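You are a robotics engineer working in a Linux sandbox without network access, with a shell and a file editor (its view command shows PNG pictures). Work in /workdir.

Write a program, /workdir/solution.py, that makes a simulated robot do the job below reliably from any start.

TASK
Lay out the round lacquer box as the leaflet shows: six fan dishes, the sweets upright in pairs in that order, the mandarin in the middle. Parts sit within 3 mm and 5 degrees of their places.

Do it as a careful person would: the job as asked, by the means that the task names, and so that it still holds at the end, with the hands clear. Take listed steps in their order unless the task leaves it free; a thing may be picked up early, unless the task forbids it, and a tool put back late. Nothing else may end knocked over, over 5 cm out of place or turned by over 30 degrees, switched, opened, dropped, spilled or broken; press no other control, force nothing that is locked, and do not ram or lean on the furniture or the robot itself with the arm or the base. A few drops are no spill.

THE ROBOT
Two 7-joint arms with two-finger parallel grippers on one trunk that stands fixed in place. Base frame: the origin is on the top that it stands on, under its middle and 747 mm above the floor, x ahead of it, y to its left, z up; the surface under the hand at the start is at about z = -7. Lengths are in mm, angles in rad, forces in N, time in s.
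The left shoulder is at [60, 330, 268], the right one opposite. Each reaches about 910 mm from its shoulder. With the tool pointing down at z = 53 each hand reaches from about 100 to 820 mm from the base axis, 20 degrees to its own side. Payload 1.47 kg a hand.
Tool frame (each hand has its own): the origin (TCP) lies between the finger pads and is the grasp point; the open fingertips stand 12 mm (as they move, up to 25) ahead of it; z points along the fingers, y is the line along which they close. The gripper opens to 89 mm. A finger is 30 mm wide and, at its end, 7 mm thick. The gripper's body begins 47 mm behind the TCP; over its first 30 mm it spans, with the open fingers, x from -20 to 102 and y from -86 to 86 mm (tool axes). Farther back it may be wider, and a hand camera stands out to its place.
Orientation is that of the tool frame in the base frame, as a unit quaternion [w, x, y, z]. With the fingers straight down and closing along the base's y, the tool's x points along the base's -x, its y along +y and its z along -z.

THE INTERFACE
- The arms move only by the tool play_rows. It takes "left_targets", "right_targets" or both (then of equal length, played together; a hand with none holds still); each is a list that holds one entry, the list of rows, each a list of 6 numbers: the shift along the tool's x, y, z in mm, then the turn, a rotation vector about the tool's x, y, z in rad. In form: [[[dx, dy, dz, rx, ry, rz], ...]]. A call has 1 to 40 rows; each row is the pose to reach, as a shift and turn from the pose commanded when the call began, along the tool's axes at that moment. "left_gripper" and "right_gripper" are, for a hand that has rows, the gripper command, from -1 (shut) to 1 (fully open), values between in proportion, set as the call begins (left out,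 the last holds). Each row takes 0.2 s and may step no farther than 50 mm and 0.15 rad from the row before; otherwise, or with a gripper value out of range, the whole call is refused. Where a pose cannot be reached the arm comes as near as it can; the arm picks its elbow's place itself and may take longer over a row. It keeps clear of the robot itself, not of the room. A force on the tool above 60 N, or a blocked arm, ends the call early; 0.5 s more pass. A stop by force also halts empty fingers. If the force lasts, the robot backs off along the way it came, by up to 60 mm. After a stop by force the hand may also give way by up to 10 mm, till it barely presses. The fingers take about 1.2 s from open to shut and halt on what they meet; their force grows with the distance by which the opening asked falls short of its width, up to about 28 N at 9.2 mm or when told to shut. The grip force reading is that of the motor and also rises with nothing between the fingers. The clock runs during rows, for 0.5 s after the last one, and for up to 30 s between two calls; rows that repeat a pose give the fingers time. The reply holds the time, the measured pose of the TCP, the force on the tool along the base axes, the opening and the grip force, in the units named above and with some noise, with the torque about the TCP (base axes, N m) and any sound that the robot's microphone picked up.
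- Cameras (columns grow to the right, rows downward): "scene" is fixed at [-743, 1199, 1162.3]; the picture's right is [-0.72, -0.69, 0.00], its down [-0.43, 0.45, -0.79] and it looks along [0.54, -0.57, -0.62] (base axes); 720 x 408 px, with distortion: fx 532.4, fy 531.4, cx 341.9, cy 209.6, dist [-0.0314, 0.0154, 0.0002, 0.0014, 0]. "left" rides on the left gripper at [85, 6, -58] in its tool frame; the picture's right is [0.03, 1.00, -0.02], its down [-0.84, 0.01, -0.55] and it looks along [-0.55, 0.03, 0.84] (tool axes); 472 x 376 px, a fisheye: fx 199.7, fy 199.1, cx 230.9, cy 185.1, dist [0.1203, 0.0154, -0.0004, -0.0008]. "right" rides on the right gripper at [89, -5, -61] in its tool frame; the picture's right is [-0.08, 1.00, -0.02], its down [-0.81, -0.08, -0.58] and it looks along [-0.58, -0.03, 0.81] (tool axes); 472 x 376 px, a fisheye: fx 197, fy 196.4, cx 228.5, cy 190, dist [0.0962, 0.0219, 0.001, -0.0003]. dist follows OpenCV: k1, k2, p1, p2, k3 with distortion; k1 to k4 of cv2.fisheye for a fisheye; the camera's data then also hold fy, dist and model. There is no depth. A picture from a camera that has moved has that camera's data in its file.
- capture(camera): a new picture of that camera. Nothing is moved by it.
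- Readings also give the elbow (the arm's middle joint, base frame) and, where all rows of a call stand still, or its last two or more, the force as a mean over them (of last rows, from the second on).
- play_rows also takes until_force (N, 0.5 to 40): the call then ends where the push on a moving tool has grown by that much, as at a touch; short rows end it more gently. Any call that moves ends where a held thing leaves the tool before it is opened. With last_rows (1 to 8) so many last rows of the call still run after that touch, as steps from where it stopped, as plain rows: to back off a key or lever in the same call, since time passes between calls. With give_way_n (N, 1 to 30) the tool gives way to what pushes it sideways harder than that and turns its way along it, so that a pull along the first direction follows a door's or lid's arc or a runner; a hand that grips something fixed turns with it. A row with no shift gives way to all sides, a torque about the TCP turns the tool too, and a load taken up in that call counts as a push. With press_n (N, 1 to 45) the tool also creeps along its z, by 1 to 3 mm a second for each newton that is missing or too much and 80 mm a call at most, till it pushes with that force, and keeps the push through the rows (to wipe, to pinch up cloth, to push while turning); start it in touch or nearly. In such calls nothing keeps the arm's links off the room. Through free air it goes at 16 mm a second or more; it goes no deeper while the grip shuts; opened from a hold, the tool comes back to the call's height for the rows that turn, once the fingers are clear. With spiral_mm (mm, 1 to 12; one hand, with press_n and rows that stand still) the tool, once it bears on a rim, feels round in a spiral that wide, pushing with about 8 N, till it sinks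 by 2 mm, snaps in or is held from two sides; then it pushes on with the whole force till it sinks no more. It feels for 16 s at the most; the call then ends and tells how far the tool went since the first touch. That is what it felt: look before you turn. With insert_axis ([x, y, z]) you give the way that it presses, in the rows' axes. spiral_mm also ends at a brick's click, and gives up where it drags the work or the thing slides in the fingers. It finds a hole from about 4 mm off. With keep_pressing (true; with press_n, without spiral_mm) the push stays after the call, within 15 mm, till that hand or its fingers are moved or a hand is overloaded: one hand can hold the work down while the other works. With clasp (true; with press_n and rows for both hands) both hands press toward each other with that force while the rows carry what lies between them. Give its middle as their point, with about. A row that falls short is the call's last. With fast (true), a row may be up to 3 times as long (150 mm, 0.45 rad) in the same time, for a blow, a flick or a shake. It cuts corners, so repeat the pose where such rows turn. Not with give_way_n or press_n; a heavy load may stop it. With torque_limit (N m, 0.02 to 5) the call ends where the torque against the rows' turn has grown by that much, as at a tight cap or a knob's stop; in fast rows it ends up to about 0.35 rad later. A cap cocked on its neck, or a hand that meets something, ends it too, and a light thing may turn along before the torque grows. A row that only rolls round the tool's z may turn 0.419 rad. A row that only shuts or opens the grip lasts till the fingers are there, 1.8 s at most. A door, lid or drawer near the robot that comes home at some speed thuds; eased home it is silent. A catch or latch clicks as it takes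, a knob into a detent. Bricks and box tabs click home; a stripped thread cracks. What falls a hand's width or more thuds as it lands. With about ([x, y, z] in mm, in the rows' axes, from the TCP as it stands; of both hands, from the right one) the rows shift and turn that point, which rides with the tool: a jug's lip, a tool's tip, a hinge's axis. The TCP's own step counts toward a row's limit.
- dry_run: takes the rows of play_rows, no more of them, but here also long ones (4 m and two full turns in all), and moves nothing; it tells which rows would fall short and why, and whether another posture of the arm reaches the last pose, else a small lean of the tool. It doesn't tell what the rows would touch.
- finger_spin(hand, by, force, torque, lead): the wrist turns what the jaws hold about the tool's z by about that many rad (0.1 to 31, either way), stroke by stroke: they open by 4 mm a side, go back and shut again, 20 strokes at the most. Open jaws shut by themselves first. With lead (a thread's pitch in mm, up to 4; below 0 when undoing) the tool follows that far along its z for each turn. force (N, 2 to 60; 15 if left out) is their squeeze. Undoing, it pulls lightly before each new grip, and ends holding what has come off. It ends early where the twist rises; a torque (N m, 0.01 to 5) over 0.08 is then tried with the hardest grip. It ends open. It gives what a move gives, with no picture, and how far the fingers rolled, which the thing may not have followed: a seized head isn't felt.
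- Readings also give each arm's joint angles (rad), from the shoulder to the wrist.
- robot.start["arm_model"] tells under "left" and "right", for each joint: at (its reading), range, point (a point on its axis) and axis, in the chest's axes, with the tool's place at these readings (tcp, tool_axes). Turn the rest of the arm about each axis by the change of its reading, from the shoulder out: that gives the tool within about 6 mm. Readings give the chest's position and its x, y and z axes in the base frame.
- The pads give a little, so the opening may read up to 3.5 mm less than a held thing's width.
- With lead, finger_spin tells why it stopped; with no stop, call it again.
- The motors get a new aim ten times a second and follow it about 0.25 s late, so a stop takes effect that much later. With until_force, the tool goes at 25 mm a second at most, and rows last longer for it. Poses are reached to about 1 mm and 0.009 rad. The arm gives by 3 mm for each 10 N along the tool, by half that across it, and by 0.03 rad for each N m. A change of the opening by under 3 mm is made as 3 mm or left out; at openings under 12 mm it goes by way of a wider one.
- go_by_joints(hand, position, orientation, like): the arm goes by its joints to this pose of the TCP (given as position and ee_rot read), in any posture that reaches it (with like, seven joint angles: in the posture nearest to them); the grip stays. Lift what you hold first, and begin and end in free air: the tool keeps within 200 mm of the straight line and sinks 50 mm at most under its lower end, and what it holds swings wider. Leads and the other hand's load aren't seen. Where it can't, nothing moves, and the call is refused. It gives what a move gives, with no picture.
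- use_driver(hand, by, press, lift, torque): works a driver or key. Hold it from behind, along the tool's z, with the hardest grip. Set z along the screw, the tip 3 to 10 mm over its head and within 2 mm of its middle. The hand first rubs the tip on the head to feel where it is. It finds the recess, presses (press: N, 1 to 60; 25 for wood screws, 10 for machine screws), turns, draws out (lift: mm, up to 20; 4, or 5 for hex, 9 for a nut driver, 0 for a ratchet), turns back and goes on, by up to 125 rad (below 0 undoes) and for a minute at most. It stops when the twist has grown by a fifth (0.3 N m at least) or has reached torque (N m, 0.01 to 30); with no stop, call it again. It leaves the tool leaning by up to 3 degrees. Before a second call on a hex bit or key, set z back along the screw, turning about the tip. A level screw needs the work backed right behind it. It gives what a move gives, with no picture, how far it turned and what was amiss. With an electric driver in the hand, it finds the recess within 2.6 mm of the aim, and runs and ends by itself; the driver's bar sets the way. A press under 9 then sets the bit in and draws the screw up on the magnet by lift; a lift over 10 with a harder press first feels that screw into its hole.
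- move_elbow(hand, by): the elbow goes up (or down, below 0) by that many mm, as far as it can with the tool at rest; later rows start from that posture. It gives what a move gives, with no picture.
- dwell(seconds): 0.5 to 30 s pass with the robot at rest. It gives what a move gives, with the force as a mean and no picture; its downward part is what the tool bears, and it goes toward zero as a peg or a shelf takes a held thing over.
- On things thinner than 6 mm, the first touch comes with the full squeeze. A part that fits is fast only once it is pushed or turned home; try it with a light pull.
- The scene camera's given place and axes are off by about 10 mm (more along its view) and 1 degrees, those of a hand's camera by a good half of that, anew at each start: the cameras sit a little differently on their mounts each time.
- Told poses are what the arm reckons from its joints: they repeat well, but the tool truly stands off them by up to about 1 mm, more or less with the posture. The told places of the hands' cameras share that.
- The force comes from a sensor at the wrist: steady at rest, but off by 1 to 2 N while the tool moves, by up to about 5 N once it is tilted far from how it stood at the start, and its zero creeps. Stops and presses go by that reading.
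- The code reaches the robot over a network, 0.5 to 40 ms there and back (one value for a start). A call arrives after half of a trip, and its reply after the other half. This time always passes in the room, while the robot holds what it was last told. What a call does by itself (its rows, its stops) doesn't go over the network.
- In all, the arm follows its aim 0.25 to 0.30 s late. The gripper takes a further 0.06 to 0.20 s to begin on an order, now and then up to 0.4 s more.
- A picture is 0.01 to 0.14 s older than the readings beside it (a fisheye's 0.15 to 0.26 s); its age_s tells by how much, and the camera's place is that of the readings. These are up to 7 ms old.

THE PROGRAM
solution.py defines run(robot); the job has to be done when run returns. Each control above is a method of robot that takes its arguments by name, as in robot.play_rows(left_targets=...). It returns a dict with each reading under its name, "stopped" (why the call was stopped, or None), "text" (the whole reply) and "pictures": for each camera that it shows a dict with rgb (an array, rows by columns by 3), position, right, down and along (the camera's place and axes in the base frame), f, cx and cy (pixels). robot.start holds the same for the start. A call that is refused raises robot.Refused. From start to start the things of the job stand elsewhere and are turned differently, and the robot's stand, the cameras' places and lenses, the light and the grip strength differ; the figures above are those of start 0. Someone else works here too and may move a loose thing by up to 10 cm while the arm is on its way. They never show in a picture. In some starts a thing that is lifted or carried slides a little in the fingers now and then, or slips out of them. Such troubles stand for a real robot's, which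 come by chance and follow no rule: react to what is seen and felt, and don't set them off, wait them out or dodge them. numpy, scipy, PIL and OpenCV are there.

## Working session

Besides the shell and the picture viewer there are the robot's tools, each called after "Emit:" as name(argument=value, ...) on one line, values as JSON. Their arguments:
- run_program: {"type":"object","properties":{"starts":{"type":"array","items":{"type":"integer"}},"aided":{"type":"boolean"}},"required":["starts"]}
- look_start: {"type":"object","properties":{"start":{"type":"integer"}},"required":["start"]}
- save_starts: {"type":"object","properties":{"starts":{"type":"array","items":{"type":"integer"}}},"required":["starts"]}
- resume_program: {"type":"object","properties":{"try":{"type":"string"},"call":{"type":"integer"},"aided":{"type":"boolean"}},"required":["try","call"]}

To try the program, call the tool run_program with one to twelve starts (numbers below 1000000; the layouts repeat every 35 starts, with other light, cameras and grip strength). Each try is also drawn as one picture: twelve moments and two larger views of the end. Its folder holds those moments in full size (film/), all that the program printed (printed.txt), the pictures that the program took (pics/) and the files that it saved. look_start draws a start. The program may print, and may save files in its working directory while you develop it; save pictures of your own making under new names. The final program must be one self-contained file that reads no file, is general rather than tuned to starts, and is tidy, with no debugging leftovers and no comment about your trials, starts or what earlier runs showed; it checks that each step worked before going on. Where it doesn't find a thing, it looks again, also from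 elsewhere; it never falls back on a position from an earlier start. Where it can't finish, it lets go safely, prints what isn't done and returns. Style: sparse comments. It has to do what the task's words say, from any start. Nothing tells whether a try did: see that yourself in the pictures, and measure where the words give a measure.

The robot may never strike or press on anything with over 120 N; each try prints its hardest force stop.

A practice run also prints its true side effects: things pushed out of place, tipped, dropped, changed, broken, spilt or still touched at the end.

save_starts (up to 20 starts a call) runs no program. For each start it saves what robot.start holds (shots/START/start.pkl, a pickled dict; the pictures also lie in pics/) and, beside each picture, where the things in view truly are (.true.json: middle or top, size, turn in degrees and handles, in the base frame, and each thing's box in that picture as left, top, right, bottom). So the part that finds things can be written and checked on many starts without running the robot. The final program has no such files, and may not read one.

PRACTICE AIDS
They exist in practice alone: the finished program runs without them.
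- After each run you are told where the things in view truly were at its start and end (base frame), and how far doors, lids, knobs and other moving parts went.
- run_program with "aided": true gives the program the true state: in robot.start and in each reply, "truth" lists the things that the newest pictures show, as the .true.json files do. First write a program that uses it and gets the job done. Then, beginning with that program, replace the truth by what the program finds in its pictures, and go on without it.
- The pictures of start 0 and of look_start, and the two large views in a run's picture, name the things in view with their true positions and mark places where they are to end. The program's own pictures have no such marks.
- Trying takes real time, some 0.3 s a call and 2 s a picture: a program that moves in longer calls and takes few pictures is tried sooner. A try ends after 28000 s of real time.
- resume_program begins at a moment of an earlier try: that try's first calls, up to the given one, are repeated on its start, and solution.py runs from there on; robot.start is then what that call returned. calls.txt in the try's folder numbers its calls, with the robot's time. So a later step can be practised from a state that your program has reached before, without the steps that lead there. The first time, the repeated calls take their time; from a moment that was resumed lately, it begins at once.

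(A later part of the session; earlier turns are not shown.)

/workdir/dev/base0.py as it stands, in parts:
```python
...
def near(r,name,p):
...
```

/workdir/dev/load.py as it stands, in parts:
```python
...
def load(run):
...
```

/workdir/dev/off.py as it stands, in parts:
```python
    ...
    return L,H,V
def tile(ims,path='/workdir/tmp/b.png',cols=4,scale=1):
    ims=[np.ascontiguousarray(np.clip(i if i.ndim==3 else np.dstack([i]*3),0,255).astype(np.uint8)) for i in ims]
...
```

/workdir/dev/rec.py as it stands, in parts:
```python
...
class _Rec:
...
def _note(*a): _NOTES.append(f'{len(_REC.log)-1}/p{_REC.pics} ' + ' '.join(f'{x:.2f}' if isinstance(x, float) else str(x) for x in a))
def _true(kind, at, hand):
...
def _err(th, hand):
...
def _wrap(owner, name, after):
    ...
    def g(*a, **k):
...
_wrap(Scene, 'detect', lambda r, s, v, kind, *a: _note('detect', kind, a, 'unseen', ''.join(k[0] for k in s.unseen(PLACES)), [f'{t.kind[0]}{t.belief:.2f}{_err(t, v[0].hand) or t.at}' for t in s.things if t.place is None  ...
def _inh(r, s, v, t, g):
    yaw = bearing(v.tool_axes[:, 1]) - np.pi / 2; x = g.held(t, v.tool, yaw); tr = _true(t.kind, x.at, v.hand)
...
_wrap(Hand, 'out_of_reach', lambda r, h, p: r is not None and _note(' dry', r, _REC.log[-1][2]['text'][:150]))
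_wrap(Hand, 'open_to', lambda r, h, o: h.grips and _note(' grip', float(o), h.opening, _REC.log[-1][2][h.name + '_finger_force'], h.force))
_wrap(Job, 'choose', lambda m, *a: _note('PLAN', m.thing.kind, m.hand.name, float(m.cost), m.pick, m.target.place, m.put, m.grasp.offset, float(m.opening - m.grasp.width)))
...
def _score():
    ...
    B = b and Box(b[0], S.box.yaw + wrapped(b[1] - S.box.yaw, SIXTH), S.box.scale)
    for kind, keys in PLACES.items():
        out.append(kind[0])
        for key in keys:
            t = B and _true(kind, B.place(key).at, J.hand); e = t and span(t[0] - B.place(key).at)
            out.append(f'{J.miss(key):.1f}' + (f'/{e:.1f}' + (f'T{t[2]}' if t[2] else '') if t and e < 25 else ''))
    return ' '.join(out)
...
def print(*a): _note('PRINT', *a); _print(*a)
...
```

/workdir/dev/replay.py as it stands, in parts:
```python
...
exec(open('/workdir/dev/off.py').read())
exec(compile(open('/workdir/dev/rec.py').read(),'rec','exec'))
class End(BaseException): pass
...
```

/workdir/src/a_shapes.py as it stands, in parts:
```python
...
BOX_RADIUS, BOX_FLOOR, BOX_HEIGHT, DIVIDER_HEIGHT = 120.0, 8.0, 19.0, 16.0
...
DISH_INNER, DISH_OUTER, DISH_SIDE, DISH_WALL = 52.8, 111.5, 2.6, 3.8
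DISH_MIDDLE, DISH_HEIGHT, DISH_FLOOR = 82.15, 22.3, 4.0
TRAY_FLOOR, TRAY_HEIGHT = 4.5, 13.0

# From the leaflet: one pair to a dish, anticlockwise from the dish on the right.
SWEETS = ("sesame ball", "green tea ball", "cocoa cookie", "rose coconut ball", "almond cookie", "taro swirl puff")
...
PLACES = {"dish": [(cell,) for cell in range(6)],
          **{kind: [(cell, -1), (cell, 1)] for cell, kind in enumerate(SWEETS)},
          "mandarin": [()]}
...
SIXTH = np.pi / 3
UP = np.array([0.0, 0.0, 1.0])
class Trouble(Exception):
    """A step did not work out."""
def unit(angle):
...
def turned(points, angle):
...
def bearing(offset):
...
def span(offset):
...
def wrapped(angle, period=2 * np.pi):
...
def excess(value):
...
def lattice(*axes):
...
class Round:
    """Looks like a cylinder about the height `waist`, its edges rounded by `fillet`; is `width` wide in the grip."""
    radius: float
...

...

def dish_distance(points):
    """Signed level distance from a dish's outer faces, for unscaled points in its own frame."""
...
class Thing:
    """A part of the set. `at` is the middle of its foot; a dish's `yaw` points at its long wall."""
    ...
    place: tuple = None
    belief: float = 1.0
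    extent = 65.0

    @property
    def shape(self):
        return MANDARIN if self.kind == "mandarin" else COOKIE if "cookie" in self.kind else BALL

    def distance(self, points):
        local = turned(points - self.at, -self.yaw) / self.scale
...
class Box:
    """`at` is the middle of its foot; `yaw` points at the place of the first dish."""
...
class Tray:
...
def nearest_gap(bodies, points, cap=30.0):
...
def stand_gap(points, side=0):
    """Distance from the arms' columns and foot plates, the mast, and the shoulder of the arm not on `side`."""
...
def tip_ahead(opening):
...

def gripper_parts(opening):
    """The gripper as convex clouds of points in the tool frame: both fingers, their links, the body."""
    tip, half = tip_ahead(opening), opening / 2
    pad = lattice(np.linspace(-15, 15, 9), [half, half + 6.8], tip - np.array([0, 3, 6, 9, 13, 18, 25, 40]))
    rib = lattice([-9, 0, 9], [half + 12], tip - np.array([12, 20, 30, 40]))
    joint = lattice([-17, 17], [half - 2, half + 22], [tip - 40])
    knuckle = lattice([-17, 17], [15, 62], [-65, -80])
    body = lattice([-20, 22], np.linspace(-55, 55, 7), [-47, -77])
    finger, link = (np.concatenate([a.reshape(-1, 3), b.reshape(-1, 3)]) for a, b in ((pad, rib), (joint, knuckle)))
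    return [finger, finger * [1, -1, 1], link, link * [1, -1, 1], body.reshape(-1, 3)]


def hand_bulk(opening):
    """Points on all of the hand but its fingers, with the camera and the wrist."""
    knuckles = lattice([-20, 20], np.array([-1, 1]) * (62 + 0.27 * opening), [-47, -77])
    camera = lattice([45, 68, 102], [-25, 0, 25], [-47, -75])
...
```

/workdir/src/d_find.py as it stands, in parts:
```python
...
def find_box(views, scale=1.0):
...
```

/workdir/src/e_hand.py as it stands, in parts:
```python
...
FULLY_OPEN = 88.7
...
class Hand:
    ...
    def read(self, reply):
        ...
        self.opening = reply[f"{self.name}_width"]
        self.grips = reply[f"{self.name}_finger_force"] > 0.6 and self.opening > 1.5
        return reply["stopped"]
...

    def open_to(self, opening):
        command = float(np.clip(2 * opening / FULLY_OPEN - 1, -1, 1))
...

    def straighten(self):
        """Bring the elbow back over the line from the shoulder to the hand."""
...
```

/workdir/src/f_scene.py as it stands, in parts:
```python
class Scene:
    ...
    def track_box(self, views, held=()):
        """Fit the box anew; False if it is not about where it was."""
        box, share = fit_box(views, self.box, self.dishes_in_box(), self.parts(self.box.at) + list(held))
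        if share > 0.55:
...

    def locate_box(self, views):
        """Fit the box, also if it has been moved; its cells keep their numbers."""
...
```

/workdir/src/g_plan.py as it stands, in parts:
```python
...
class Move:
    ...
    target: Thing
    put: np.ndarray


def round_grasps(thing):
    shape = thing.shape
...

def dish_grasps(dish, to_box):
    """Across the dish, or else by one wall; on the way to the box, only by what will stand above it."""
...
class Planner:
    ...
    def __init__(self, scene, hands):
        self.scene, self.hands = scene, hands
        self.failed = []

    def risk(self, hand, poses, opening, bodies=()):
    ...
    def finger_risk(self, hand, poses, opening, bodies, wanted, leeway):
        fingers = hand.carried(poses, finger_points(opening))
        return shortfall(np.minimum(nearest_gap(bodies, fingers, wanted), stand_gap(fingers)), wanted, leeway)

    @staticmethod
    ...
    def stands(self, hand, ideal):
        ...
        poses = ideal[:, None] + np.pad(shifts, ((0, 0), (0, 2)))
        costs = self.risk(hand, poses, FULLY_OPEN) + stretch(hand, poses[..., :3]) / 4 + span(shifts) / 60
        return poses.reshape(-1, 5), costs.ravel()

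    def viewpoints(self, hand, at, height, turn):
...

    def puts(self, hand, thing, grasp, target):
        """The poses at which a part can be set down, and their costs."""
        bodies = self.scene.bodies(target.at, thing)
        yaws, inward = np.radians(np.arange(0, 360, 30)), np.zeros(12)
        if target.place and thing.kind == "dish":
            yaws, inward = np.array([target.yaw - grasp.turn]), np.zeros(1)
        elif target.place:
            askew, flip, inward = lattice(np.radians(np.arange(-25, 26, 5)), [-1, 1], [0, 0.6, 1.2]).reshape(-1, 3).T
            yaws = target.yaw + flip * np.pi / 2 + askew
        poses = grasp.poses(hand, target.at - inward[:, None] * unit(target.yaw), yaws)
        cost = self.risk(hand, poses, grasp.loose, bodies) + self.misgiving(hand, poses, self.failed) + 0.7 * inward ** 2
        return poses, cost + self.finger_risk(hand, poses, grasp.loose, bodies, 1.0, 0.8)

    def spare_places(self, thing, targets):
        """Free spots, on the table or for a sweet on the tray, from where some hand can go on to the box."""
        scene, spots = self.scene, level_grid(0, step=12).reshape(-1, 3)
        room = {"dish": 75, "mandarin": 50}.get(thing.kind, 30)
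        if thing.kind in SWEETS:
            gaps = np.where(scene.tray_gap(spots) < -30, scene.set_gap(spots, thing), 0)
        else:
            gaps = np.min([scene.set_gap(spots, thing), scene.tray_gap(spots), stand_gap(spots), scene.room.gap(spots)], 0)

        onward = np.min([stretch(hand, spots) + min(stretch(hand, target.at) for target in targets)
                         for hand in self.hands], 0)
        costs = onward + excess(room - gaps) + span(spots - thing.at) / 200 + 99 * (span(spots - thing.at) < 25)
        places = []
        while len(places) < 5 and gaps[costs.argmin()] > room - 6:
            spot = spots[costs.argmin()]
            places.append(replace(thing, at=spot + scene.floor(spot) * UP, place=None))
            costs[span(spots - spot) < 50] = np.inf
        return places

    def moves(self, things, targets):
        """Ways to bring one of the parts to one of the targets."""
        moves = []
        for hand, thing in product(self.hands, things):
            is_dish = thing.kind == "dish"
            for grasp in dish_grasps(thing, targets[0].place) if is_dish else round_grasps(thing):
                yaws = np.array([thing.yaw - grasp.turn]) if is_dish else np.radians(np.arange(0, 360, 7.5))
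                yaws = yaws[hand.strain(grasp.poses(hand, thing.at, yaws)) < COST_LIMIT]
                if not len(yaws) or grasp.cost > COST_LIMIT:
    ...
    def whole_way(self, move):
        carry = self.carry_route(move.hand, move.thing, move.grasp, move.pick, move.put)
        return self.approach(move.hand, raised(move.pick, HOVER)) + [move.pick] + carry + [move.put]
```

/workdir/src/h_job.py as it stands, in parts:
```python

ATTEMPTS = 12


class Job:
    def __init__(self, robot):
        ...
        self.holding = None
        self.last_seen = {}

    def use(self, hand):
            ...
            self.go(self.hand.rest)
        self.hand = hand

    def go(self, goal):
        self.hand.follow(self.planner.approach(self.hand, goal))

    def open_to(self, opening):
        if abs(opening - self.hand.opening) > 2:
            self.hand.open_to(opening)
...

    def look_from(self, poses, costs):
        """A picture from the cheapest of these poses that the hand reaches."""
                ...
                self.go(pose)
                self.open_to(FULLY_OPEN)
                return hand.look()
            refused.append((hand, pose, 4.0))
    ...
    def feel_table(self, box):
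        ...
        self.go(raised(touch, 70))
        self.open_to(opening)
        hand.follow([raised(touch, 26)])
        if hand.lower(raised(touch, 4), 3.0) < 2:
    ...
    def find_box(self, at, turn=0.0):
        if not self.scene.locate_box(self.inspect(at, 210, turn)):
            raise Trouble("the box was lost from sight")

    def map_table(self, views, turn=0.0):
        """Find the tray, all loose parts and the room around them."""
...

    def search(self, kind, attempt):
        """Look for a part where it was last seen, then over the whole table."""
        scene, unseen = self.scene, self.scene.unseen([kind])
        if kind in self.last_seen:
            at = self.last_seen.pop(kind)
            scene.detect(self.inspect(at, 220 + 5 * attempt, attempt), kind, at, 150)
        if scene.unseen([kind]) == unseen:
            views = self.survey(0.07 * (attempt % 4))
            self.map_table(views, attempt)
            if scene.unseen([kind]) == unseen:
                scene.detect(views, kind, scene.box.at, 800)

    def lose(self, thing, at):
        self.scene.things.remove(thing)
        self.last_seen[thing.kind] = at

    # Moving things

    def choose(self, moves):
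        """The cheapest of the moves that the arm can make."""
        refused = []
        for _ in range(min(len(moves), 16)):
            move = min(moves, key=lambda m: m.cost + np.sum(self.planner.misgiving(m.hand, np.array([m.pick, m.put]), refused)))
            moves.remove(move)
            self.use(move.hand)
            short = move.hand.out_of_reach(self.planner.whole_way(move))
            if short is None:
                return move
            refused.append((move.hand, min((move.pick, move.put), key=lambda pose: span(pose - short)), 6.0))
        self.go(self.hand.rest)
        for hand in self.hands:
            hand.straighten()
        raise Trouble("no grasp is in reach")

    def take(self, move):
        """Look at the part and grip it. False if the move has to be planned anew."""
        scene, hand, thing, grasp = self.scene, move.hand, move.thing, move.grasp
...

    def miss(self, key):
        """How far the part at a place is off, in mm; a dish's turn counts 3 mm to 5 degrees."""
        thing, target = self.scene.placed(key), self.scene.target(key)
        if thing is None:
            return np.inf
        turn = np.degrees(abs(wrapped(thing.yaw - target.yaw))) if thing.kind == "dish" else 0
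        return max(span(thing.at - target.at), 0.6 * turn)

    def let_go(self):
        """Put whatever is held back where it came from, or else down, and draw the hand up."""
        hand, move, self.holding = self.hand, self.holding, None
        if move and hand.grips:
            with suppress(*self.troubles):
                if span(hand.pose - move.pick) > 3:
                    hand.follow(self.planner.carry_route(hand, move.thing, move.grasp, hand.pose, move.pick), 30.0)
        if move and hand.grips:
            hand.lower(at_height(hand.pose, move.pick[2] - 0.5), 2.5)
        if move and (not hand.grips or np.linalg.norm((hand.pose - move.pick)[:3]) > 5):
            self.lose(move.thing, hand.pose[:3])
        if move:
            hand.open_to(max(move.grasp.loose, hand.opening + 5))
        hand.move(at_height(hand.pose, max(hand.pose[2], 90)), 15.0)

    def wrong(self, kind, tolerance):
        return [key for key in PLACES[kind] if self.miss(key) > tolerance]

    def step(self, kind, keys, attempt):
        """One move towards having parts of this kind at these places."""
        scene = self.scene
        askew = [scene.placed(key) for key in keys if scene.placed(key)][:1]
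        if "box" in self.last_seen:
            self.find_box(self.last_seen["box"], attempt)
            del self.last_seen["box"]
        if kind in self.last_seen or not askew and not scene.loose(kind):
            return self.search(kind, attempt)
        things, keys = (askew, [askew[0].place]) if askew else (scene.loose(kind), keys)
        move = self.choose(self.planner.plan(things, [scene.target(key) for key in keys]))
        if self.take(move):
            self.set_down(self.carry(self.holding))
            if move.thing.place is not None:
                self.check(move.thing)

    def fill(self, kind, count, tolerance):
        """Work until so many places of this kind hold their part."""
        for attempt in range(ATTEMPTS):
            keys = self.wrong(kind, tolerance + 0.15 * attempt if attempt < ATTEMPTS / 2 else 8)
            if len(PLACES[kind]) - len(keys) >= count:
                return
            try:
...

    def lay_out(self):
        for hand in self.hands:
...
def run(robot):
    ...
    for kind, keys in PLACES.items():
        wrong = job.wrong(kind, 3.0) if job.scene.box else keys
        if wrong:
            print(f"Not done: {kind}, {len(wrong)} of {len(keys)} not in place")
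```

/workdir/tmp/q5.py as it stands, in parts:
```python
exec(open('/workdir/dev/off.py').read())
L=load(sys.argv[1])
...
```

```bash
cd /workdir && for s in 30 4 15 28 0 9 32 12; do echo "$s $(grep -c ' X ' runs/023_start$s/notes.txt) $(grep ' X ' runs/023_start$s/notes.txt | grep -E '!|DROP|L|F|skip|the' | cut -d' ' -f3- | sed -E 's/ [0-9]\.[0-9]( |$)/ .\1/g; s/ [0-9]\.[0-9]( |$)/ .\1/g' | tr '\n' '|')"; done; grep -h ' J ' runs/023_start*/notes.txt | cut -c1-130 | head -12; W=170 ./nt 023_start9 | grep -E 'detect|mount.*-[0-4]\.|dry' | head
```

```text
30 13 sesam . . . . 1.6! 1.9! |green . 1.9!DROP 1.9DROP 1.9DROP 1.9DROP 1.9DROP |green . . . 1.9! . . |cocoa . . 1.6!DROP 1.6DROP 1.6DROP 1.6DROP |rose  1.9! . . . . . |rose  . . 2.7F2 1.9! 1.9!DROP 1.9DROP |taro  2.7! 3.1F2 . 3.1F2 2.7F2 2.7! ?|taro  . . 3.1F2 . 2.7! . ?|
4 13 sesam . . . 1.9! . . |sesam 1.9! . . . . . |green . 0.7DROP 1.1! . . 1.5! |green . . . . 1.9! . |cocoa . . . 1.8! . . |rose  . . 1.5! 1.9! . . |rose  . . . . 1.5! . |almon . 1.8! . . . . ?|taro  2.7! . . . 2.7! . ?|taro  . . . 2.7! 2.3! . ?|
15 13 sesam 2.4F2 1.2! 2.4F3 1.5! . 2.1! |green . 1.5! 1.2! . . . |green 1.5! 1.5! -3.7LDROP 1.5! 0.8F4 . |cocoa 1.5! 1.8! 1.5! . . . |cocoa 1.8! . 1.5! 2.7F2 . . |rose  1.2! . -5.1LDROP . 1.2!F2 . |almon . . 1.5! . . -4.5L ?|taro  2.1F2 2.1F2 2.1F2 2.1F3 2.1F2 2.1F2 ?|
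28 13 sesam . 1.4F2 1.4! 1.4!F2 1.4! 1.2F2 |sesame ball skipped|green 1.2!F2 1.2F2 1.2F3 1.2F2 1.2F2 1.2!F2 |green . . 1.2F2 1.2! 1.2F2 1.4F2 |cocoa 2.0!F6LDROP . . 1.5! 1.5! . |rose  . 1.4! 1.4! 1.4! 0.3!DROP . |rose  1.2F2 . . 1.2F2 . . |almon . . . . 1.5! . |taro  2.3F3 2.3F2 . 2.3F2 2.3F2 2.3F3 ?|taro swirl puff skipped|
0 13 sesam 1.4! . . . . . |sesam 1.4! 1.4DROP 1.4DROP 1.4DROP 1.4DROP 1.4DROP |green 1.9! . . 1.9! . 1.9! |green . 2.2! . . . 1.9! |cocoa 2.0! . . . 1.4! . |cocoa 1.4! . . . 2.0! . |rose  . 1.9! . . . . |rose  1.4! 2.2! . . . 1.4! |almon . . 2.0! . . . ?|taro  . . . 3.1! . . ?|taro  2.5! . . . . . ?|
9 13 sesame ball skipped|sesam . 1.7! . . . . |green . . 1.7!DROP 1.7DROP 1.7DROP 1.7DROP |green tea ball skipped|rose coconut ball skipped|rose coconut ball the arm fell short|almond cookie skipped|taro  . . 3.1! . . . ?|taro  . 2.7! 2.7! . 2.4! . ?|
32 13 sesam . . 2.3! . . . |sesam . . 1.4! . . . |green . 1.9! . . . . |green 1.4! . . . 1.9! . |cocoa 1.4! . . 1.4DROP 1.4DROP 1.4DROP |cocoa . . 1.8! 1.8DROP 1.8DROP 1.8DROP |rose  . . 1.9! . . . |almon 1.8! . . 1.4DROP 1.4DROP . |taro  . . . 2.3! . . ?|
12 13 sesam 1.8! . . 1.8! . 1.5!DROP |sesam 1.5! . . . . . |green 1.5! . . . . . |green . 1.8! . 1.8! . . |cocoa 2.0! . . . . . |cocoa . . 1.7DROP 1.7DROP 1.7DROP 1.7DROP |rose  . . . 1.8! . 1.5!DROP |rose  . . . 1.8! . . |almon 1.7! 2.0! . . . . |almond cookie skipped|taro  . 3.1! . . 3.1! . ?|taro  . 2.8! . 2.8! . . ?|
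87/p22 J [-1.3 -0.5  0.1  2.3  0.1  1.1 -0.1] [-1.  -0.5 -0.1  2.3 -0.   1.1  0. ] [ 0.1 -0.3 -0.5]
119/p23 J [-1.  -0.5 -0.1  2.3 -0.1  1.1  0.1] [-1.  -0.5 -0.1  2.3 -0.   1.1  0. ] [-0.   0.2  0.1]
90/p22 J [-1.4 -0.5  0.2  2.3  0.1  1.1 -0.1] [-1.  -0.5 -0.1  2.3 -0.   1.1  0. ] [ 0.3  0.3 -0.1]
124/p23 J [-0.9 -0.5 -0.1  2.3 -0.1  1.1  0.1] [-1.  -0.5 -0.1  2.3 -0.   1.1  0. ] [ 0.8 -0.1 -0.3]
117/p30 J [-1.1 -0.5  0.   2.3  0.   1.1 -0. ] [-1.  -0.5 -0.1  2.3 -0.   1.1  0. ] [-0.3  0.1 -0.1]
148/p31 J [-1.  -0.5 -0.1  2.3 -0.   1.1  0. ] [-1.  -0.5 -0.1  2.3 -0.   1.1  0. ] [ 0.1 -0.6  0.1]
132/p36 J [-1.1 -0.5 -0.   2.3 -0.   1.1  0. ] [-1.  -0.5 -0.1  2.3 -0.   1.1  0. ] [0.5 0.2 0.2]
115/p30 J [-1.  -0.5 -0.1  2.3 -0.   1.1  0. ] [-1.  -0.5 -0.1  2.3 -0.   1.1  0. ] [ 0.1 -0.1 -0.4]
146/p31 J [-1.  -0.5 -0.1  2.3 -0.   1.1  0. ] [-1.  -0.5 -0.1  2.3 -0.   1.1  0. ] [ 0.1 -0.7 -0.2]
107/p30 J [-1.3 -0.5  0.2  2.3  0.1  1.1 -0.1] [-1.  -0.5 -0.1  2.3 -0.   1.1  0. ] [-0.1 -0.2 -0.5]
139/p31 J [-1.  -0.5 -0.1  2.3 -0.1  1.1  0. ] [-1.  -0.5 -0.1  2.3 -0.1  1.1  0. ] [ 0.  -0.   0.2]
108/p30 J [-0.8 -0.5 -0.2  2.3 -0.1  1.1  0.1] [-1.  -0.5 -0.1  2.3 -0.   1.1  0. ] [ 0.5  0.2 -0.4]
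39/p14 mount right [3.2 -3.3 6.5] [-0.9 -0.5 0.4] E[-0.2 -0.2 1.] 16.0deg s0.9275 0.61 table -5.00
39/p14 mount right [3.3 -3.7 6.9] [-0.9 -0.5 0.6] E[-0.2 -0.2 0.1] -0.4deg s0.9296 0.89 table -5.00
47/p14 mount right [3.3 -3.4 6.6] [-0.9 -0.5 0.6] E[-0.2 -0.2 0.6] -0.4deg s0.9285 0.90 table -0.43
67/p20 mount left [-3.7 -0.3 1.9] [0.5 -0.2 -0.9] E[-0.1 -0.6 3.] 0.3deg s0.9240 0.92 table -5.00
67/p20 mount left [-3.5 -2.9 3.] [0.1 -0.2 -0.9] E[-0.1 -0.6 0.3] 0.4deg s0.9298 0.91 table -5.00
75/p20 mount left [-3.5 -2.7 2.8] [0.1 -0.2 -0.9] E[-0.1 -0.6 0.6] 0.4deg s0.9292 0.90 table -0.43
75/p20 detect dish (array([362.9, -59.6, -0.]), 650) unseen ssggccrraattm ['d1.16E[-0.8 0. 0.6] -0.1deg', 'd1.10E[0.4 -0.2 0.6] -0.0deg', 'd1.09E[0.1 -0.2 0.6] 0.8deg', '
75/p20 detect mandarin (array([362.9, -59.6, -0.]), 650) unseen ssggccrraatt ['m1.00[328.9 -538.7 -0.]']
82/p22 detect sesame ball (array([282.5, -320.1, 0.]), 170) unseen ['c1.00E[0.9 0.2 -0.2]', 'c1.00E[0.2 -0.3 -0.2]', 's1.00E[0.7 -1. -0.2]', 's1.00E[-0.1 0.1 -0.2]', 'g1.
```

```bash
cd /workdir && cat > tmp/q4.py <<'E'
import pickle,glob,numpy as np
for f in sorted(glob.glob('/workdir/runs/01[5-9]_*/log.pkl')+glob.glob('/workdir/runs/02*/log.pkl')):
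    L=[x for x in pickle.load(open(f,'rb'))]; prev=None
    for i,(n,k,r) in enumerate(L):
        if 'truth' not in r: continue
        if prev and n=='play_rows' and len(prev[0])==len(r['truth']):
            h='right' if 'right_targets' in k else 'left'; p1=np.array(r[h+'_position']); p0=np.array(prev[1][h+'_position'])
            A=[a for a in prev[0] if 'centre' in a and not any(b['name']==a['name'] and np.hypot(*(np.array(a['centre'])-b['centre'])[:2])<8 for b in r['truth'] if 'centre' in b)]
            B=[a for a in r['truth'] if 'centre' in a and not any(b['name']==a['name'] and np.hypot(*(np.array(a['centre'])-b['centre'])[:2])<8 for b in prev[0] if 'centre' in b)]
            if A and B and np.linalg.norm(p0-A[0]['centre'])>48:
                a,b=A[0],B[0]; print(f[14:25],i,a['name'][:6],len(A),'by',np.array(b['centre'])-a['centre'],b['yaw']-a['yaw'],'dist',np.linalg.norm(p0-a['centre']).round(),np.linalg.norm(p1-a['centre']).round(),'t',r['clock'])
        prev=(r['truth'],r if 'left_position' in r else prev[1])
E
python tmp/q4.py
```

```text
015_start12 309 sesame 1 by [-30. -28.   0.] 1.0 dist 81.0 52.0 t 553.3
016_start37 33 round  1 by [-53. -71.   0.] 0.0 dist 95.0 47.0 t 70.0
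016_start46 32 round  1 by [ 40. -34.   0.] 0.0 dist 95.0 47.0 t 67.3
017_start51 547 fan di 1 by [-28.  51.   0.] -1.0 dist 87.0 56.0 t 984.0
017_start51 1041 fan di 1 by [-8.  0.  9.] 12.0 dist 57.0 50.0 t 1880.3
017_start71 201 fan di 1 by [  84. -365.   -1.] 118.0 dist 51.0 343.0 t 387.7
017_start74 358 fan di 3 by [ -7. -12.   0.] -5.0 dist 75.0 75.0 t 657.6
017_start74 407 round  5 by [-9.  6.  0.] 9.0 dist 91.0 92.0 t 774.7
021_start75 43 round  1 by [-43.  47.   0.] 0.0 dist 92.0 49.0 t 74.4
023_start28 43 round  1 by [ 63. -20.   0.] 0.0 dist 94.0 50.0 t 77.1
023_start30 116 sesame 1 by [-15. -43.   0.] 0.0 dist 318.0 81.0 t 210.0
023_start4/ 150 cocoa  1 by [  1. -31.   0.] -1.0 dist 60.0 55.0 t 275.1
```

```bash
cd /workdir && cp -r src tmp/src_v2 && cat > tmp/m.py <<'E'
import sys; sys.path.insert(0,'/workdir/tmp'); from ed import *
# ---- shapes
cut('a','''    """Looks like a cylinder''','''def dish_distance''','''    """Looks like a cylinder about the height `waist`, its edges rounded by `fillet`.

    It is `width` wide to fingers that reach down to `grip_height`.
    """
    radius: float
    height: float
    waist: float
    fillet: float
    width: float
    grip_height: float
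    squeeze: float


BALL = Round(16.0, 27.3, 11.3, 16.0, 30.0, 10.5, 2.0)
COOKIE = Round(15.3, 16.4, 8.2, 2.5, 32.0, 8.6, 2.0)
MANDARIN = Round(26.5, 47.0, 23.5, 23.5, 53.0, 17.0, 4.0)
BALL_AT_RIM = 25.2


''')
sub('a','''TRAY_FLOOR, TRAY_HEIGHT = 4.5, 13.0
''','''TRAY_FLOOR, TRAY_HEIGHT = 4.2, 13.0

# A finger is a flat plate with a rib on its back that begins a little above the tip.
PLATE_HALF, PLATE_THICK, RIB_HALF, RIB_THICK, RIB_START = 15.0, 7.2, 7.5, 13.8, 8.2
''')
sub('a','''    belief: float = 1.0
    extent = 65.0

''','''    belief: float = 1.0
    corrections: int = 0

    @property
    def extent(self):
        return 65.0 if self.kind == "dish" else self.shape.radius * self.scale

''')
cut('a','def gripper_parts','def hand_bulk','''def gripper_parts(opening):
    """The gripper as convex clouds of points in the tool frame: both fingers, their links, the body."""
    tip, half = tip_ahead(opening), opening / 2
    ends, faces = [-PLATE_HALF, PLATE_HALF], [half, half + PLATE_THICK]
    finger = [lattice(np.linspace(*ends, 17), faces, [tip]),
              lattice(ends, np.linspace(*faces, 4), tip - np.array([0, 2, 4, 6, 8, 11, 15, 20, 28, 40])),
              lattice(np.linspace(-RIB_HALF, RIB_HALF, 5), half + np.linspace(9, RIB_THICK, 3), [tip - RIB_START]),
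              lattice([-RIB_HALF, 0, RIB_HALF], [half + RIB_THICK], tip - np.array([14, 20, 30, 40]))]
    link = [lattice([-17, 17], [half - 2, half + 22], [tip - 40]), lattice([-17, 17], [15, 62], [-65, -80])]
    body = [lattice([-20, 22], np.linspace(-55, 55, 7), [-47, -77])]
    finger, link, body = (np.concatenate([grid.reshape(-1, 3) for grid in part]) for part in (finger, link, body))
    return [finger, finger * [1, -1, 1], link, link * [1, -1, 1], body]


''')
# ---- hand
sub('e','''self.grips = reply[f"{self.name}_finger_force"] > 0.6 and self.opening > 1.5''','''self.clamps = reply[f"{self.name}_finger_force"] > 8 and self.opening > 1.5''')
cut('e','''    def open_to''','''    def straighten''','''    def wait(self, **order):
        return self.read(self.robot.play_rows(**{f"{self.name}_targets": [[[0.0] * 6] * 2]}, **order))

    def open_to(self, opening):
        self.wait(**{f"{self.name}_gripper": float(np.clip(2 * opening / FULLY_OPEN - 1, -1, 1))})

    def settle_at(self, opening):
        """Set the jaws and wait till they are at rest: they bounce on soft things."""
        self.open_to(opening)
        for _ in range(5):
            before = self.opening
            if not self.wait() and abs(self.opening - before) < 0.5:
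                break

''')
# ---- scene
cut('f','''        box, share = fit_box(views, self.box, self.dishes_in_box(), self.parts''','''    def locate_box''','''        dishes, past = self.dishes_in_box(), self.parts(self.box.at) + list(held)
        for reaches in ((3, 2), (8, 5, 3, 2)):
            box, share = fit_box(views, self.box, dishes, past, reaches)
            if share > 0.55:
                self.move_box(box)
                return True
        return False

''')
# ---- plan
cut('g','''def round_grasps''','''def dish_grasps''','''def round_grasps(thing, firmer=0.0):
    """Sweets are held near one end of the pads, which keeps the fingers off the side wall of their dish."""
    shape, scale = thing.shape, thing.scale
    width = shape.width * scale
    tight, loose = width - shape.squeeze - firmer, width + (8 if shape is MANDARIN else 1.1)
    for tilt in TILTS:
        for along in (0,) if shape is MANDARIN and tilt < 0.3 else (-9,) if tilt else (-8, 8):
            edge, rib = np.array([[along, 0, 0], [-RIB_HALF, 0, -RIB_START]] + tip_ahead(tight) * UP) @ tool_axes(0, tilt).T
            height = shape.grip_height * scale
            if shape is not MANDARIN:
                height = min(height, (DISH_HEIGHT - DISH_FLOOR) * scale - rib[2] + edge[2])
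            yield Grasp(tilt, edge - height * UP, 0.0, width, tight, loose, tilt_cost(tilt))


def push_grasps(sweet):
    """A sweet against one pad. A ball is pushed above its dish's rim, a cookie with the rib just over it."""
    scale, is_ball = sweet.scale, sweet.shape is BALL
    width = scale * (BALL_AT_RIM if is_ball else sweet.shape.width)
    lowest = [-PLATE_HALF, 0, 0] if is_ball else [-RIB_HALF, 0, -RIB_START]
    for tilt, opening, side in product(TILTS, (width + 8, 70 * scale, FULLY_OPEN), (-1, 1)):
        for along in (-11.5,) if tilt else (-8, 0, 8):
            points = [[along, side * (opening - width) / 2, 0], lowest] + tip_ahead(opening) * UP
            middle, low = points @ tool_axes(0, tilt).T
            offset = np.r_[middle[:2], low[2] - 0.5 - (DISH_HEIGHT - DISH_FLOOR) * scale]
            yield Grasp(tilt, offset, -side * np.pi / 2, opening, opening, opening, tilt_cost(tilt) + abs(along) / 30)


''')
sub('g','''def round_grasps''','''def tilt_cost(tilt):
    return 2 * tilt + 10 * excess(tilt - 0.6)


def round_grasps''')
sub('g','''    put: np.ndarray
''','''    put: np.ndarray
    is_push: bool = False
''')
sub('g','''        self.failed = []
''','''        self.failed, self.left_behind = [], []
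''')
sub('g','''        return shortfall(np.minimum(nearest_gap(bodies, fingers, wanted), stand_gap(fingers)), wanted, leeway)
''','''        gaps = np.minimum(nearest_gap(bodies, fingers, wanted), stand_gap(fingers))
        return shortfall(gaps, wanted, leeway) + shortfall(gaps, 0, 0.25)
''')
sub('g','''        costs = self.risk(hand, poses, FULLY_OPEN) + stretch(hand, poses[..., :3]) / 4 + span(shifts) / 60
''','''        costs = self.risk(hand, poses, FULLY_OPEN) + stretch(hand, poses[..., :3]) / 4 + span(shifts) / 60
        costs += shortfall(self.scene.room.gap(hand.carried(poses, lattice([-15, 15], [-50, 0, 50], [20]).reshape(-1, 3))), 10, 6)
''')
cut('g','''    def puts''','''    def spare_places''','''    def puts(self, hand, thing, grasp, target):
        """The poses at which a part can be let go, and their costs."""
        bodies = self.scene.bodies(target.at, thing)
        if target.place and thing.kind != "dish":
            askew, inward, aside = lattice(np.radians(np.arange(-16, 17, 4)), np.arange(0.5, 3.1, 0.5), [0.4, 1.2]).reshape(-1, 3).T
            to_wall = target.yaw + target.place[1] * np.pi / 2
            at = target.at - inward[:, None] * unit(target.yaw) - aside[:, None] * unit(to_wall)
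            poses = grasp.poses(hand, at, to_wall + askew + np.pi * (not grasp.tilt and grasp.offset[0] < 0))
            rib = tool_axes(0, grasp.tilt)[2] @ [-RIB_HALF, 0, tip_ahead(grasp.tight) - RIB_START]
            poses = at_height(poses, target.at[2] + (DISH_HEIGHT - DISH_FLOOR) * thing.scale - rib)
            cost = (self.finger_risk(hand, raised(poses, 2.5), grasp.tight, bodies, 2.5, 1.0) + 0.1 * inward ** 2
                    + self.finger_risk(hand, raised(poses, 1.5), grasp.loose, bodies, 1.0, 1.0) + 0.3 * aside ** 2)
        else:
            yaws = np.array([target.yaw - grasp.turn]) if target.place else np.radians(np.arange(0, 360, 30))
            poses = grasp.poses(hand, target.at, yaws)
            cost = self.finger_risk(hand, poses, grasp.loose, bodies, 1.0, 0.8)
        return poses, cost + self.risk(hand, poses, grasp.loose, bodies) + self.misgiving(hand, poses, self.failed)

    def push_poses(self, hand, sweet, grasp, target, yaws):
        """Where pushes begin and end, and how far from its target each leaves the sweet."""
        ways = unit(yaws + grasp.turn)
        ends = sweet.at + excess(ways @ (target.at - sweet.at))[..., None] * ways
        return grasp.poses(hand, sweet.at - (2.0 if sweet.shape is BALL else 1.0) * ways, yaws), grasp.poses(hand, ends, yaws), span(ends - target.at)

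    def pushes(self, sweet, target):
        """Ways to push a sweet that is in its dish nearer to its place."""
        moves, bodies, error = [], self.scene.bodies(sweet.at, sweet, 150), target.at - sweet.at
        for hand, grasp in product(self.hands, push_grasps(sweet)):
            yaws = bearing(error) - grasp.turn + np.radians(np.arange(-56, 57, 7))
            starts, ends, rests = self.push_poses(hand, sweet, grasp, target, yaws)
            useful = (rests < span(error) - 0.4) & (hand.strain(starts) < COST_LIMIT)
            if useful.any():
                starts, ends = starts[useful], ends[useful]
                costs = (grasp.cost + 5 * rests[useful] / span(error) + self.risk(hand, starts, grasp.loose, bodies)
                         + self.misgiving(hand, starts, self.failed) + hand.effort(hand.pose, starts) / 40)
                for poses, leeway in ((starts, 0.8), (ends, 1.2)):
                    costs += self.finger_risk(hand, raised(poses, 1.5), grasp.loose, bodies, 2.0, leeway)
                moves += [Move(cost, hand, sweet, grasp, grasp.loose, start, target, end, True)
                          for cost, start, end in zip(costs, starts, ends) if cost < COST_LIMIT]
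        return moves

''')
sub('g','''            for grasp in dish_grasps(thing, targets[0].place) if is_dish else round_grasps(thing):''','''            firmer = 1.2 * min(2, sum(span(thing.at - at) < 5 for at in self.left_behind))
            for grasp in dish_grasps(thing, targets[0].place) if is_dish else round_grasps(thing, firmer):''')
sub('g','''        carry = self.carry_route(move.hand, move.thing, move.grasp, move.pick, move.put)
''','''        carry = [] if move.is_push else self.carry_route(move.hand, move.thing, move.grasp, move.pick, move.put)
''')
# ---- job
sub('h','''

ATTEMPTS = 12
''','')
sub('h','''        self.hand = hand

''','''        self.hand = hand
        if hand.contorted:
            self.go(hand.rest)
            with suppress(self.robot.Refused):
                hand.straighten()

''')
sub('h','''    def look_from(self, poses, costs):''','''    def look_from(self, poses, costs, opening=FULLY_OPEN):''')
sub('h','''                self.open_to(FULLY_OPEN)
                return hand.look()''','''                self.open_to(opening)
                return hand.look()''')
cut('h','''    def search''','''    # Moving''','''    def search(self, kind, attempt):
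        """Look for a part where it may have got to, then over the whole table."""
        scene, unseen = self.scene, self.scene.unseen([kind])
        for at in self.hints.pop(kind, []):
            scene.detect(self.inspect(at, 220 + 5 * (attempt % 5), attempt), kind, at, 150)
            if len(scene.unseen([kind])) < len(unseen):
                return
        views = self.survey(0.07 * (attempt % 4))
        self.map_table(views, attempt)
        if len(scene.unseen([kind])) >= len(unseen):
            scene.detect(views, kind, scene.box.at, 800)

    def lose(self, thing, *places):
        self.scene.things.remove(thing)
        self.hints[thing.kind] = places

    def follow_box(self, views, held=()):
        if not self.scene.track_box(views, held):
            self.box_lost = True
            raise Trouble("the box is not where it was")

    def measure(self, thing, near, opening):
        """Measure a part and its neighbours from straight above, with the hand near a pose. False if it is gone."""
        scene, hand, views = self.scene, self.hand, []
        poses, costs = self.planner.viewpoints(hand, thing.at, 175, hand.yaw(near))
        for wish in (hand.effort(poses, near) / 8, 2 * np.abs(np.abs(poses[:, 3] - near[3]) - 1.6)):
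            views.append(self.look_from(poses, costs + wish, opening))
            if span(thing.at - scene.box.at) < BOX_RADIUS:
                self.follow_box(views)
            for other in sorted(scene.parts(thing.at, thing, 65), key=lambda other: other.kind != "dish"):
                scene.track(views, other)
            if scene.track(views, thing):
                return True
        return False

''')
cut('h','''    def take''','''    def miss''','''    def close_in(self, move):
        if not self.measure(move.thing, move.pick, move.opening):
            self.lose(move.thing, move.thing.at)
            raise Trouble(f"the {move.thing.kind} is not where it was")

    def reach_down(self, move, pose, opening):
        """Bring the fingers down beside a part."""
        self.go(raised(pose, 35))
        self.open_to(opening)
        if self.hand.lower(pose, 2.0) > 2.5:
            self.planner.failed.append((self.hand, pose, 4.0))
            self.lose(move.thing, move.thing.at)
            raise Trouble(f"the fingers met something beside the {move.thing.kind}")

    def take(self, move):
        """Look at the part and grip it. False if the move has to be planned anew."""
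        hand, thing, grasp, was = move.hand, move.thing, move.grasp, replace(move.thing)
        self.close_in(move)
        yaw = hand.yaw(move.pick) + thing.yaw - was.yaw
        (pick,), (opening,), (cost,) = self.planner.picks(hand, thing, grasp, np.array([yaw]))
        if span(thing.at - was.at) > 8 or abs(pick[3] - move.pick[3]) > 0.2 or cost > move.cost + 2:
            return False
        self.reach_down(move, pick, opening)
        hand.settle_at(grasp.tight)
        astray = turned(pick[:3] + hand.table * UP - hand.position, -yaw) * [1, 0, 1]
        self.holding = replace(move, pick=pick, grasp=replace(grasp, offset=grasp.offset + astray))
        if not -7 < hand.opening - grasp.width < 3 or thing.kind == "dish" and not hand.clamps:
            self.planner.failed.append((hand, pick, 3.0))
            raise Trouble(f"the {thing.kind} is not squarely in the fingers")
        return True

    def carry(self, move):
        """Bring the part over its target. Returns the move as it now has to end."""
        planner, hand, thing, grasp, target = self.planner, move.hand, move.thing, move.grasp, move.target
        hand.follow(planner.carry_route(hand, thing, grasp, hand.pose, move.put), 30.0)
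        if target.place is not None:
            self.follow_box([hand.look()], [grasp.held(thing, hand.pose[:3], hand.yaw(hand.pose))])
            target = self.scene.target(target.place)
        puts, costs = planner.puts(hand, thing, grasp, target)
        put = puts[np.argmin(costs + 10 * (puts[:, 3] - move.put[3]) ** 2)]
        hand.follow([at_height(put, hand.pose[2])], 15.0)
        return replace(move, target=target, put=put)

    def seat(self, move, asides, slack):
        """Lower a part till it bears, trying a little aside where it or a finger catches on an edge."""
        hand = self.hand
        above = hand.lower(raised(move.put, 16), 3.0) + 16
        for aside in [[0, 0]] + asides if above < 24 else []:
            goal = move.put + np.r_[turned(np.r_[aside, 0], move.target.yaw), 0, 0]
            if any(aside):
                hand.follow([raised(hand.pose, 3), raised(goal, above + 3)], 5.0)
            above = hand.lower(raised(goal, -2), 1.2) - 2
            if move.thing.kind == "dish" and not hand.clamps:
                raise Trouble("the dish has slipped out")
            if above < slack:
                return
        self.planner.failed.append((hand, move.put, 1.5))
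        raise Trouble(f"the {move.thing.kind} does not go into its place")

    def release_in_dish(self, grasp, scale):
        """Open far enough to free a sweet, but not so far that the dish hangs on the backs of the fingers."""
        hand, room = self.hand, (DISH_OUTER - DISH_INNER - 2 * DISH_WALL) * scale - 2 * PLATE_THICK - 1.1
        hand.move(at_height(hand.pose, hand.position[2] - hand.table + 1.3), 2.0)
        for _ in range(3):
            hand.settle_at(grasp.loose)
            if grasp.width < hand.opening < room:
                return
            hand.settle_at(min(grasp.tight, hand.opening - 3))
        hand.settle_at(grasp.loose)

    def set_down(self, move):
        hand, thing, grasp, place = move.hand, move.thing, move.grasp, move.target.place
        if not place:
            self.seat(move, [], 10)
        elif thing.kind == "dish":
            self.seat(move, [[0, 1.3], [0, -1.3], [1.2, 0], [-1.2, 0]], 3.5)
        else:
            self.seat(move, [[-0.9, -0.9 * place[1]], [0.9, -0.9 * place[1]]], 4.5)
        if place and thing.kind != "dish":
            self.release_in_dish(grasp, thing.scale)
        else:
            hand.settle_at(grasp.loose + 1)
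        self.holding, left = None, grasp.held(thing, hand.pose[:3], hand.yaw(hand.pose))
        thing.at, thing.yaw, thing.place = np.r_[left.at[:2], move.target.at[2]], left.yaw, place
        hand.move(raised(hand.pose, 14), 4.0)
        hand.follow([raised(move.put, HOVER)])

    def transfer(self, move):
        thing = move.thing
        if self.take(move):
            origin = thing.at
            self.set_down(self.carry(self.holding))
            if not self.measure(thing, self.hand.pose, self.hand.opening):
                self.planner.left_behind.append(origin)
                self.lose(thing, origin, thing.at)
                raise Trouble(f"the {thing.kind} has not arrived")

    def push(self, move):
        hand, sweet, was = move.hand, move.thing, move.thing.at
        self.close_in(move)
        target = self.scene.target(sweet.place)
        start, end, rest = self.planner.push_poses(hand, sweet, move.grasp, target, hand.yaw(move.pick))
        if span(sweet.at - was) < 3 and rest < self.miss(sweet.place) - 0.2:
            self.reach_down(move, start, move.opening)
            if hand.move(end, 1.2):
                hand.move(end, 1.2)
            hand.move(raised(hand.between(end, start, 1.5 / span(end - start))[0], 12), 4.0)
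            hand.follow([raised(end, HOVER)])
            sweet.at = move.grasp.held(sweet, end[:3], hand.yaw(end)).at
            self.close_in(move)

''')
cut('h','''    def let_go''','''    def lay_out''','''    def let_go(self):
        """Put whatever may be held back where it came from, or else down, and draw the hand up."""
        hand, move, self.holding = self.hand, self.holding, None
        if move:
            self.lose(move.thing, move.thing.at, hand.pose[:3])
            if hand.clamps or move.thing.kind != "dish":
                with suppress(*self.troubles):
                    if span(hand.pose - move.pick) > 3:
                        hand.follow(self.planner.carry_route(hand, move.thing, move.grasp, hand.pose, move.pick), 30.0)
                hand.lower(at_height(hand.pose, move.pick[2]), 1.5)
            hand.settle_at(max(move.grasp.loose, hand.opening + 3))
        hand.move(at_height(hand.pose, max(hand.pose[2], 90)), 15.0)

    def wrong(self, kind):
        """The places that need work. Each correction of a part makes the next one less worth while."""
        tolerance = 2.2 if kind == "dish" else 1.5 if kind == "mandarin" else 1.2
        return [key for key in PLACES[kind] if not self.scene.placed(key)
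                or self.miss(key) > tolerance + 0.35 * self.scene.placed(key).corrections]

    def step(self, kind, keys, attempt):
        """One move towards having parts of this kind at these places."""
        scene, planner = self.scene, self.planner
        if self.box_lost:
            self.find_box(scene.box.at, attempt)
        askew = next((scene.placed(key) for key in keys if scene.placed(key)), None)
        if kind in self.hints or not askew and not scene.loose(kind):
            return self.search(kind, attempt)
        if askew:
            askew.corrections += 1
            moves = planner.pushes(askew, scene.target(askew.place)) if kind in SWEETS else []
            if not moves and kind in SWEETS and self.miss(askew.place) < 2.7:
                return self.measure(askew, self.hand.pose, self.hand.opening)
            moves = moves or planner.plan([askew], [scene.target(askew.place)])
        else:
            moves = planner.plan(scene.loose(kind), [scene.target(key) for key in keys])
        move = self.choose(moves)
        return self.push(move) if move.is_push else self.transfer(move)

    def fill(self, kind):
        """Work until all places of this kind hold their part."""
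        for attempt in range(14 + 3 * len(PLACES[kind])):
            if not self.wrong(kind):
                return
            try:
                self.step(kind, self.wrong(kind), attempt)
            except self.troubles as trouble:
                print(f"Trying again: {trouble}")
                self.let_go()
        if not all(map(self.scene.placed, PLACES[kind])):
            raise Trouble(f"a {kind} could not be placed")

''')
cut('h','''        for kind, keys in PLACES.items():
            for count''','''def run''','''        for kind in PLACES:
            self.fill(kind)
        views = self.inspect(self.scene.box.at, 230)
        self.scene.locate_box(views)
        for thing in self.scene.things:
            self.scene.track(views, replace(thing))


''')
sub('h','''        wrong = job.wrong(kind, 3.0) if job.scene.box else keys
''','''        wrong = [key for key in keys if not job.scene.placed(key) or job.miss(key) > 3]
''')
sub('h','''        self.last_seen = {}
''','''        self.hints, self.box_lost = {}, False
''')
sub('h','''            raise Trouble("the box was lost from sight")
''','''            raise Trouble("the box was lost from sight")
        self.box_lost = False
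''')
sub('h','''        if thing is None:
            return np.inf
''','')
# recorder
cut('/workdir/dev/rec.py','def _inh','''_wrap(Hand, 'lower\'''','''def _inh(r, s, m):
    h = m.hand; yaw = h.yaw(h.pose); x = m.grasp.held(m.thing, h.position - h.table * UP, yaw); tr = _true(m.thing.kind, x.at, h, True)
    _note(' held', tr and span(tr[0] - x.at) < 20 and (turned(tr[0] - x.at, -yaw), tr[2]))
_wrap(Job, 'carry', _inh)
''')
sub('/workdir/dev/rec.py','def _true(kind, at, hand):','def _true(kind, at, hand, now=False):')
sub('/workdir/dev/rec.py',"if n == 'capture' and r.get","if (now or n == 'capture') and r.get")
cut('/workdir/dev/rec.py',"_wrap(Hand, 'open_to'","_JOB = []",'''_wrap(Hand, 'settle_at', lambda r, h, o: _note(' grip', float(o), h.opening, _REC.log[-1][2][h.name + '_finger_force']))
_wrap(Hand, 'straighten', lambda r, h: _note(' straighten', h.joints))
_wrap(Job, 'choose', lambda m, *a: _note('PUSH' if m.is_push else 'PLAN', m.thing.kind[:5], m.hand.name, float(m.cost), m.pick, m.target.place, m.put, m.grasp.offset, float(m.opening)))
def _rel(s, t, at=None): g = s.scene.target(t.place); return turned((t.at if at is None else at) - g.at, -g.yaw)[:2]
_wrap(Job, 'measure', lambda r, s, t, *a: t.place is not None and _note(' MISS', t.kind[:5], t.place, bool(r), _rel(s, t), _err(t, s.hand)))
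''')
sub('/workdir/dev/rec.py',"f'{J.miss(key):.1f}' +","(f'{J.miss(key):.1f}' if S.placed(key) else '-') +")
E
python tmp/m.py && ./mk && cat > tmp/p.py <<'E'
exec(open('/workdir/dev/off.py').read())
sys.path.insert(0,'/workdir/tmp'); from st import things
import time
class FakeRobot:
    def __init__(s,st): s.start=pickle.load(open(f'/workdir/shots/{st}/start.pkl','rb'))
class NoRoom:
    def gap(s,p): return np.full(p.shape[:-1],200.)
for st in map(int,sys.argv[1:]):
    R=FakeRobot(st); H=[Hand(R,n) for n in('left','right')]; S=Scene(); S.room=NoRoom(); T=things(st)
    b=[t for t in T if 'box' in t['name']][0]; sc=b['size'][0]/240
    S.box=Box(np.r_[b['centre'][:2],0],-np.pi/2+wrapped(np.radians(b['yaw'])+np.pi/2,SIXTH),sc)
    for t in T:
        if 'dish' in t['name']:
            y=np.radians(t['yaw']+90); S.things.append(Thing('dish',np.r_[t['centre'][:2],0]+2.85*sc*unit(y),sc,y))
        elif t['name'] in SWEETS: S.things.append(Thing(t['name'],np.r_[t['centre'][:2],4.5*sc],sc))
    sw=[t.at.copy() for t in S.things if t.kind!='dish']
    (c,(a,bb),ang)=cv2.minAreaRect(np.array(sw)[:,:2].astype(np.float32)); S.tray=Tray(np.r_[c,0],np.radians(ang),sc,np.array([a,bb])/2+36)
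    P=Planner(S,H); o=f'{st} s{sc:.2f}:'; t0=time.time(); V=len(sys.argv)<4
    def at(m): h=m.hand; h.aim=m.put[:3]+80*UP; h.aim_axes=h.frame(m.put); h.joints[6]=h.side*(m.put[3]-np.pi)
    for kind in list(PLACES)[:-1]:
        n=0
        if kind!='dish':
            for k in S.unseen([kind]): S.things.append(Thing(kind,[p for p in sw if S.set_gap(p)>10][0].copy(),sc))
        while S.loose(kind) and n<9:
            n+=1
            M=P.plan(S.loose(kind),[S.target(k) for k in PLACES[kind] if not S.placed(k)])
            if not M: o+=f' FAIL{kind[0]}{[x.at[:2].round() for x in S.loose(kind)]}'; break
            m=min(M,key=lambda m:m.cost); cur=m.hand
            if m.cost>5 or m.target.place is None or V: o+=f" {kind[0]}{m.hand.name[0].upper()}{m.cost:.1f}"+(f"t{m.grasp.tilt}" if m.grasp.tilt else '')+(f'>relay' if m.target.place is None else '')
            h=m.grasp.held(m.thing,m.put[:3],cur.yaw(m.put)); m.thing.at,m.thing.yaw,m.thing.place=np.r_[h.at[:2],m.target.at[2]],h.yaw,m.target.place; at(m)
            if kind in SWEETS and m.target.place:
                if V: o+=f"{turned(h.at-m.target.at,-m.target.yaw).round(1)}sk{np.degrees(wrapped(cur.yaw(m.put)-m.target.yaw-np.pi/2,np.pi)):.0f}"
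                if span(h.at-m.target.at)>1.2:
                    M=P.pushes(m.thing,m.target)
                    if not M: o+=' NOPUSH'; continue
                    m=min(M,key=lambda m:m.cost); m.thing.at=m.grasp.held(m.thing,m.put[:3],m.hand.yaw(m.put)).at; at(m)
                    if V or m.cost>6: o+=f" (push{m.hand.name[0]}{m.cost:.1f} t{m.grasp.tilt} o{m.opening:.0f} rest{span(m.thing.at-m.target.at):.1f})"
    print(o,f'{time.time()-t0:.0f}s',flush=True)
E
python tmp/p.py 30 0
```

```text
1784 solution.py
30 s0.92: dR5.4t0.35 dR2.0t0.2 dR3.9 dR0.4 dR0.5 dR2.8t0.35 sR1.3[-2.   0.4  0. ]sk8 (pushr0.1 t0.0 o31 rest0.0) sR1.5[-2.5 -0.4  0. ]sk-8 (pushr0.1 t0.0 o31 rest0.0) gR1.4[-2.   0.4  0. ]sk8 (pushr0.1 t0.0 o64 rest0.0) gR1.7[-2.5 -0.4  0. ]sk-8 (pushr0.1 t0.0 o89 rest0.0) cR3.0[-2.5  1.2  0.7]sk8 (pushr1.6 t0.0 o64 rest0.7) cR3.2[-2.5 -1.2  0.7]sk-8 (pushl6.7 t0.35 o89 rest1.3) rR15.3>relay rR15.3>relay rR15.3>relay rR15.3>relay rR15.3>relay rR15.3>relay rR15.3>relay rR15.3>relay rR15.3>relay aR4.7t0.65[-2.5 -0.4  1.5]sk8 (pushr7.1 t0.65 o64 rest1.7) aR4.2t0.5[-3.   0.4  1. ]sk0 (pushr8.1 t0.65 o64 rest0.4) tR15.3>relay tR15.3>relay tR15.3>relay tR15.3>relay tR15.3>relay tR15.3>relay tR15.3>relay tR15.3>relay tR15.3>relay 101sTraceback (most recent call last):
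  File "/workdir/tmp/p.py", line 23, in <module>
    for k in S.unseen([kind]): S.things.append(Thing(kind,[p for p in sw if S.set_gap(p)>10][0].copy(),sc))
                                                          ~~~~~~~~~~~~~~~~~~~~~~~~~~~~~~~~~~^^^
IndexError: list index out of range
```

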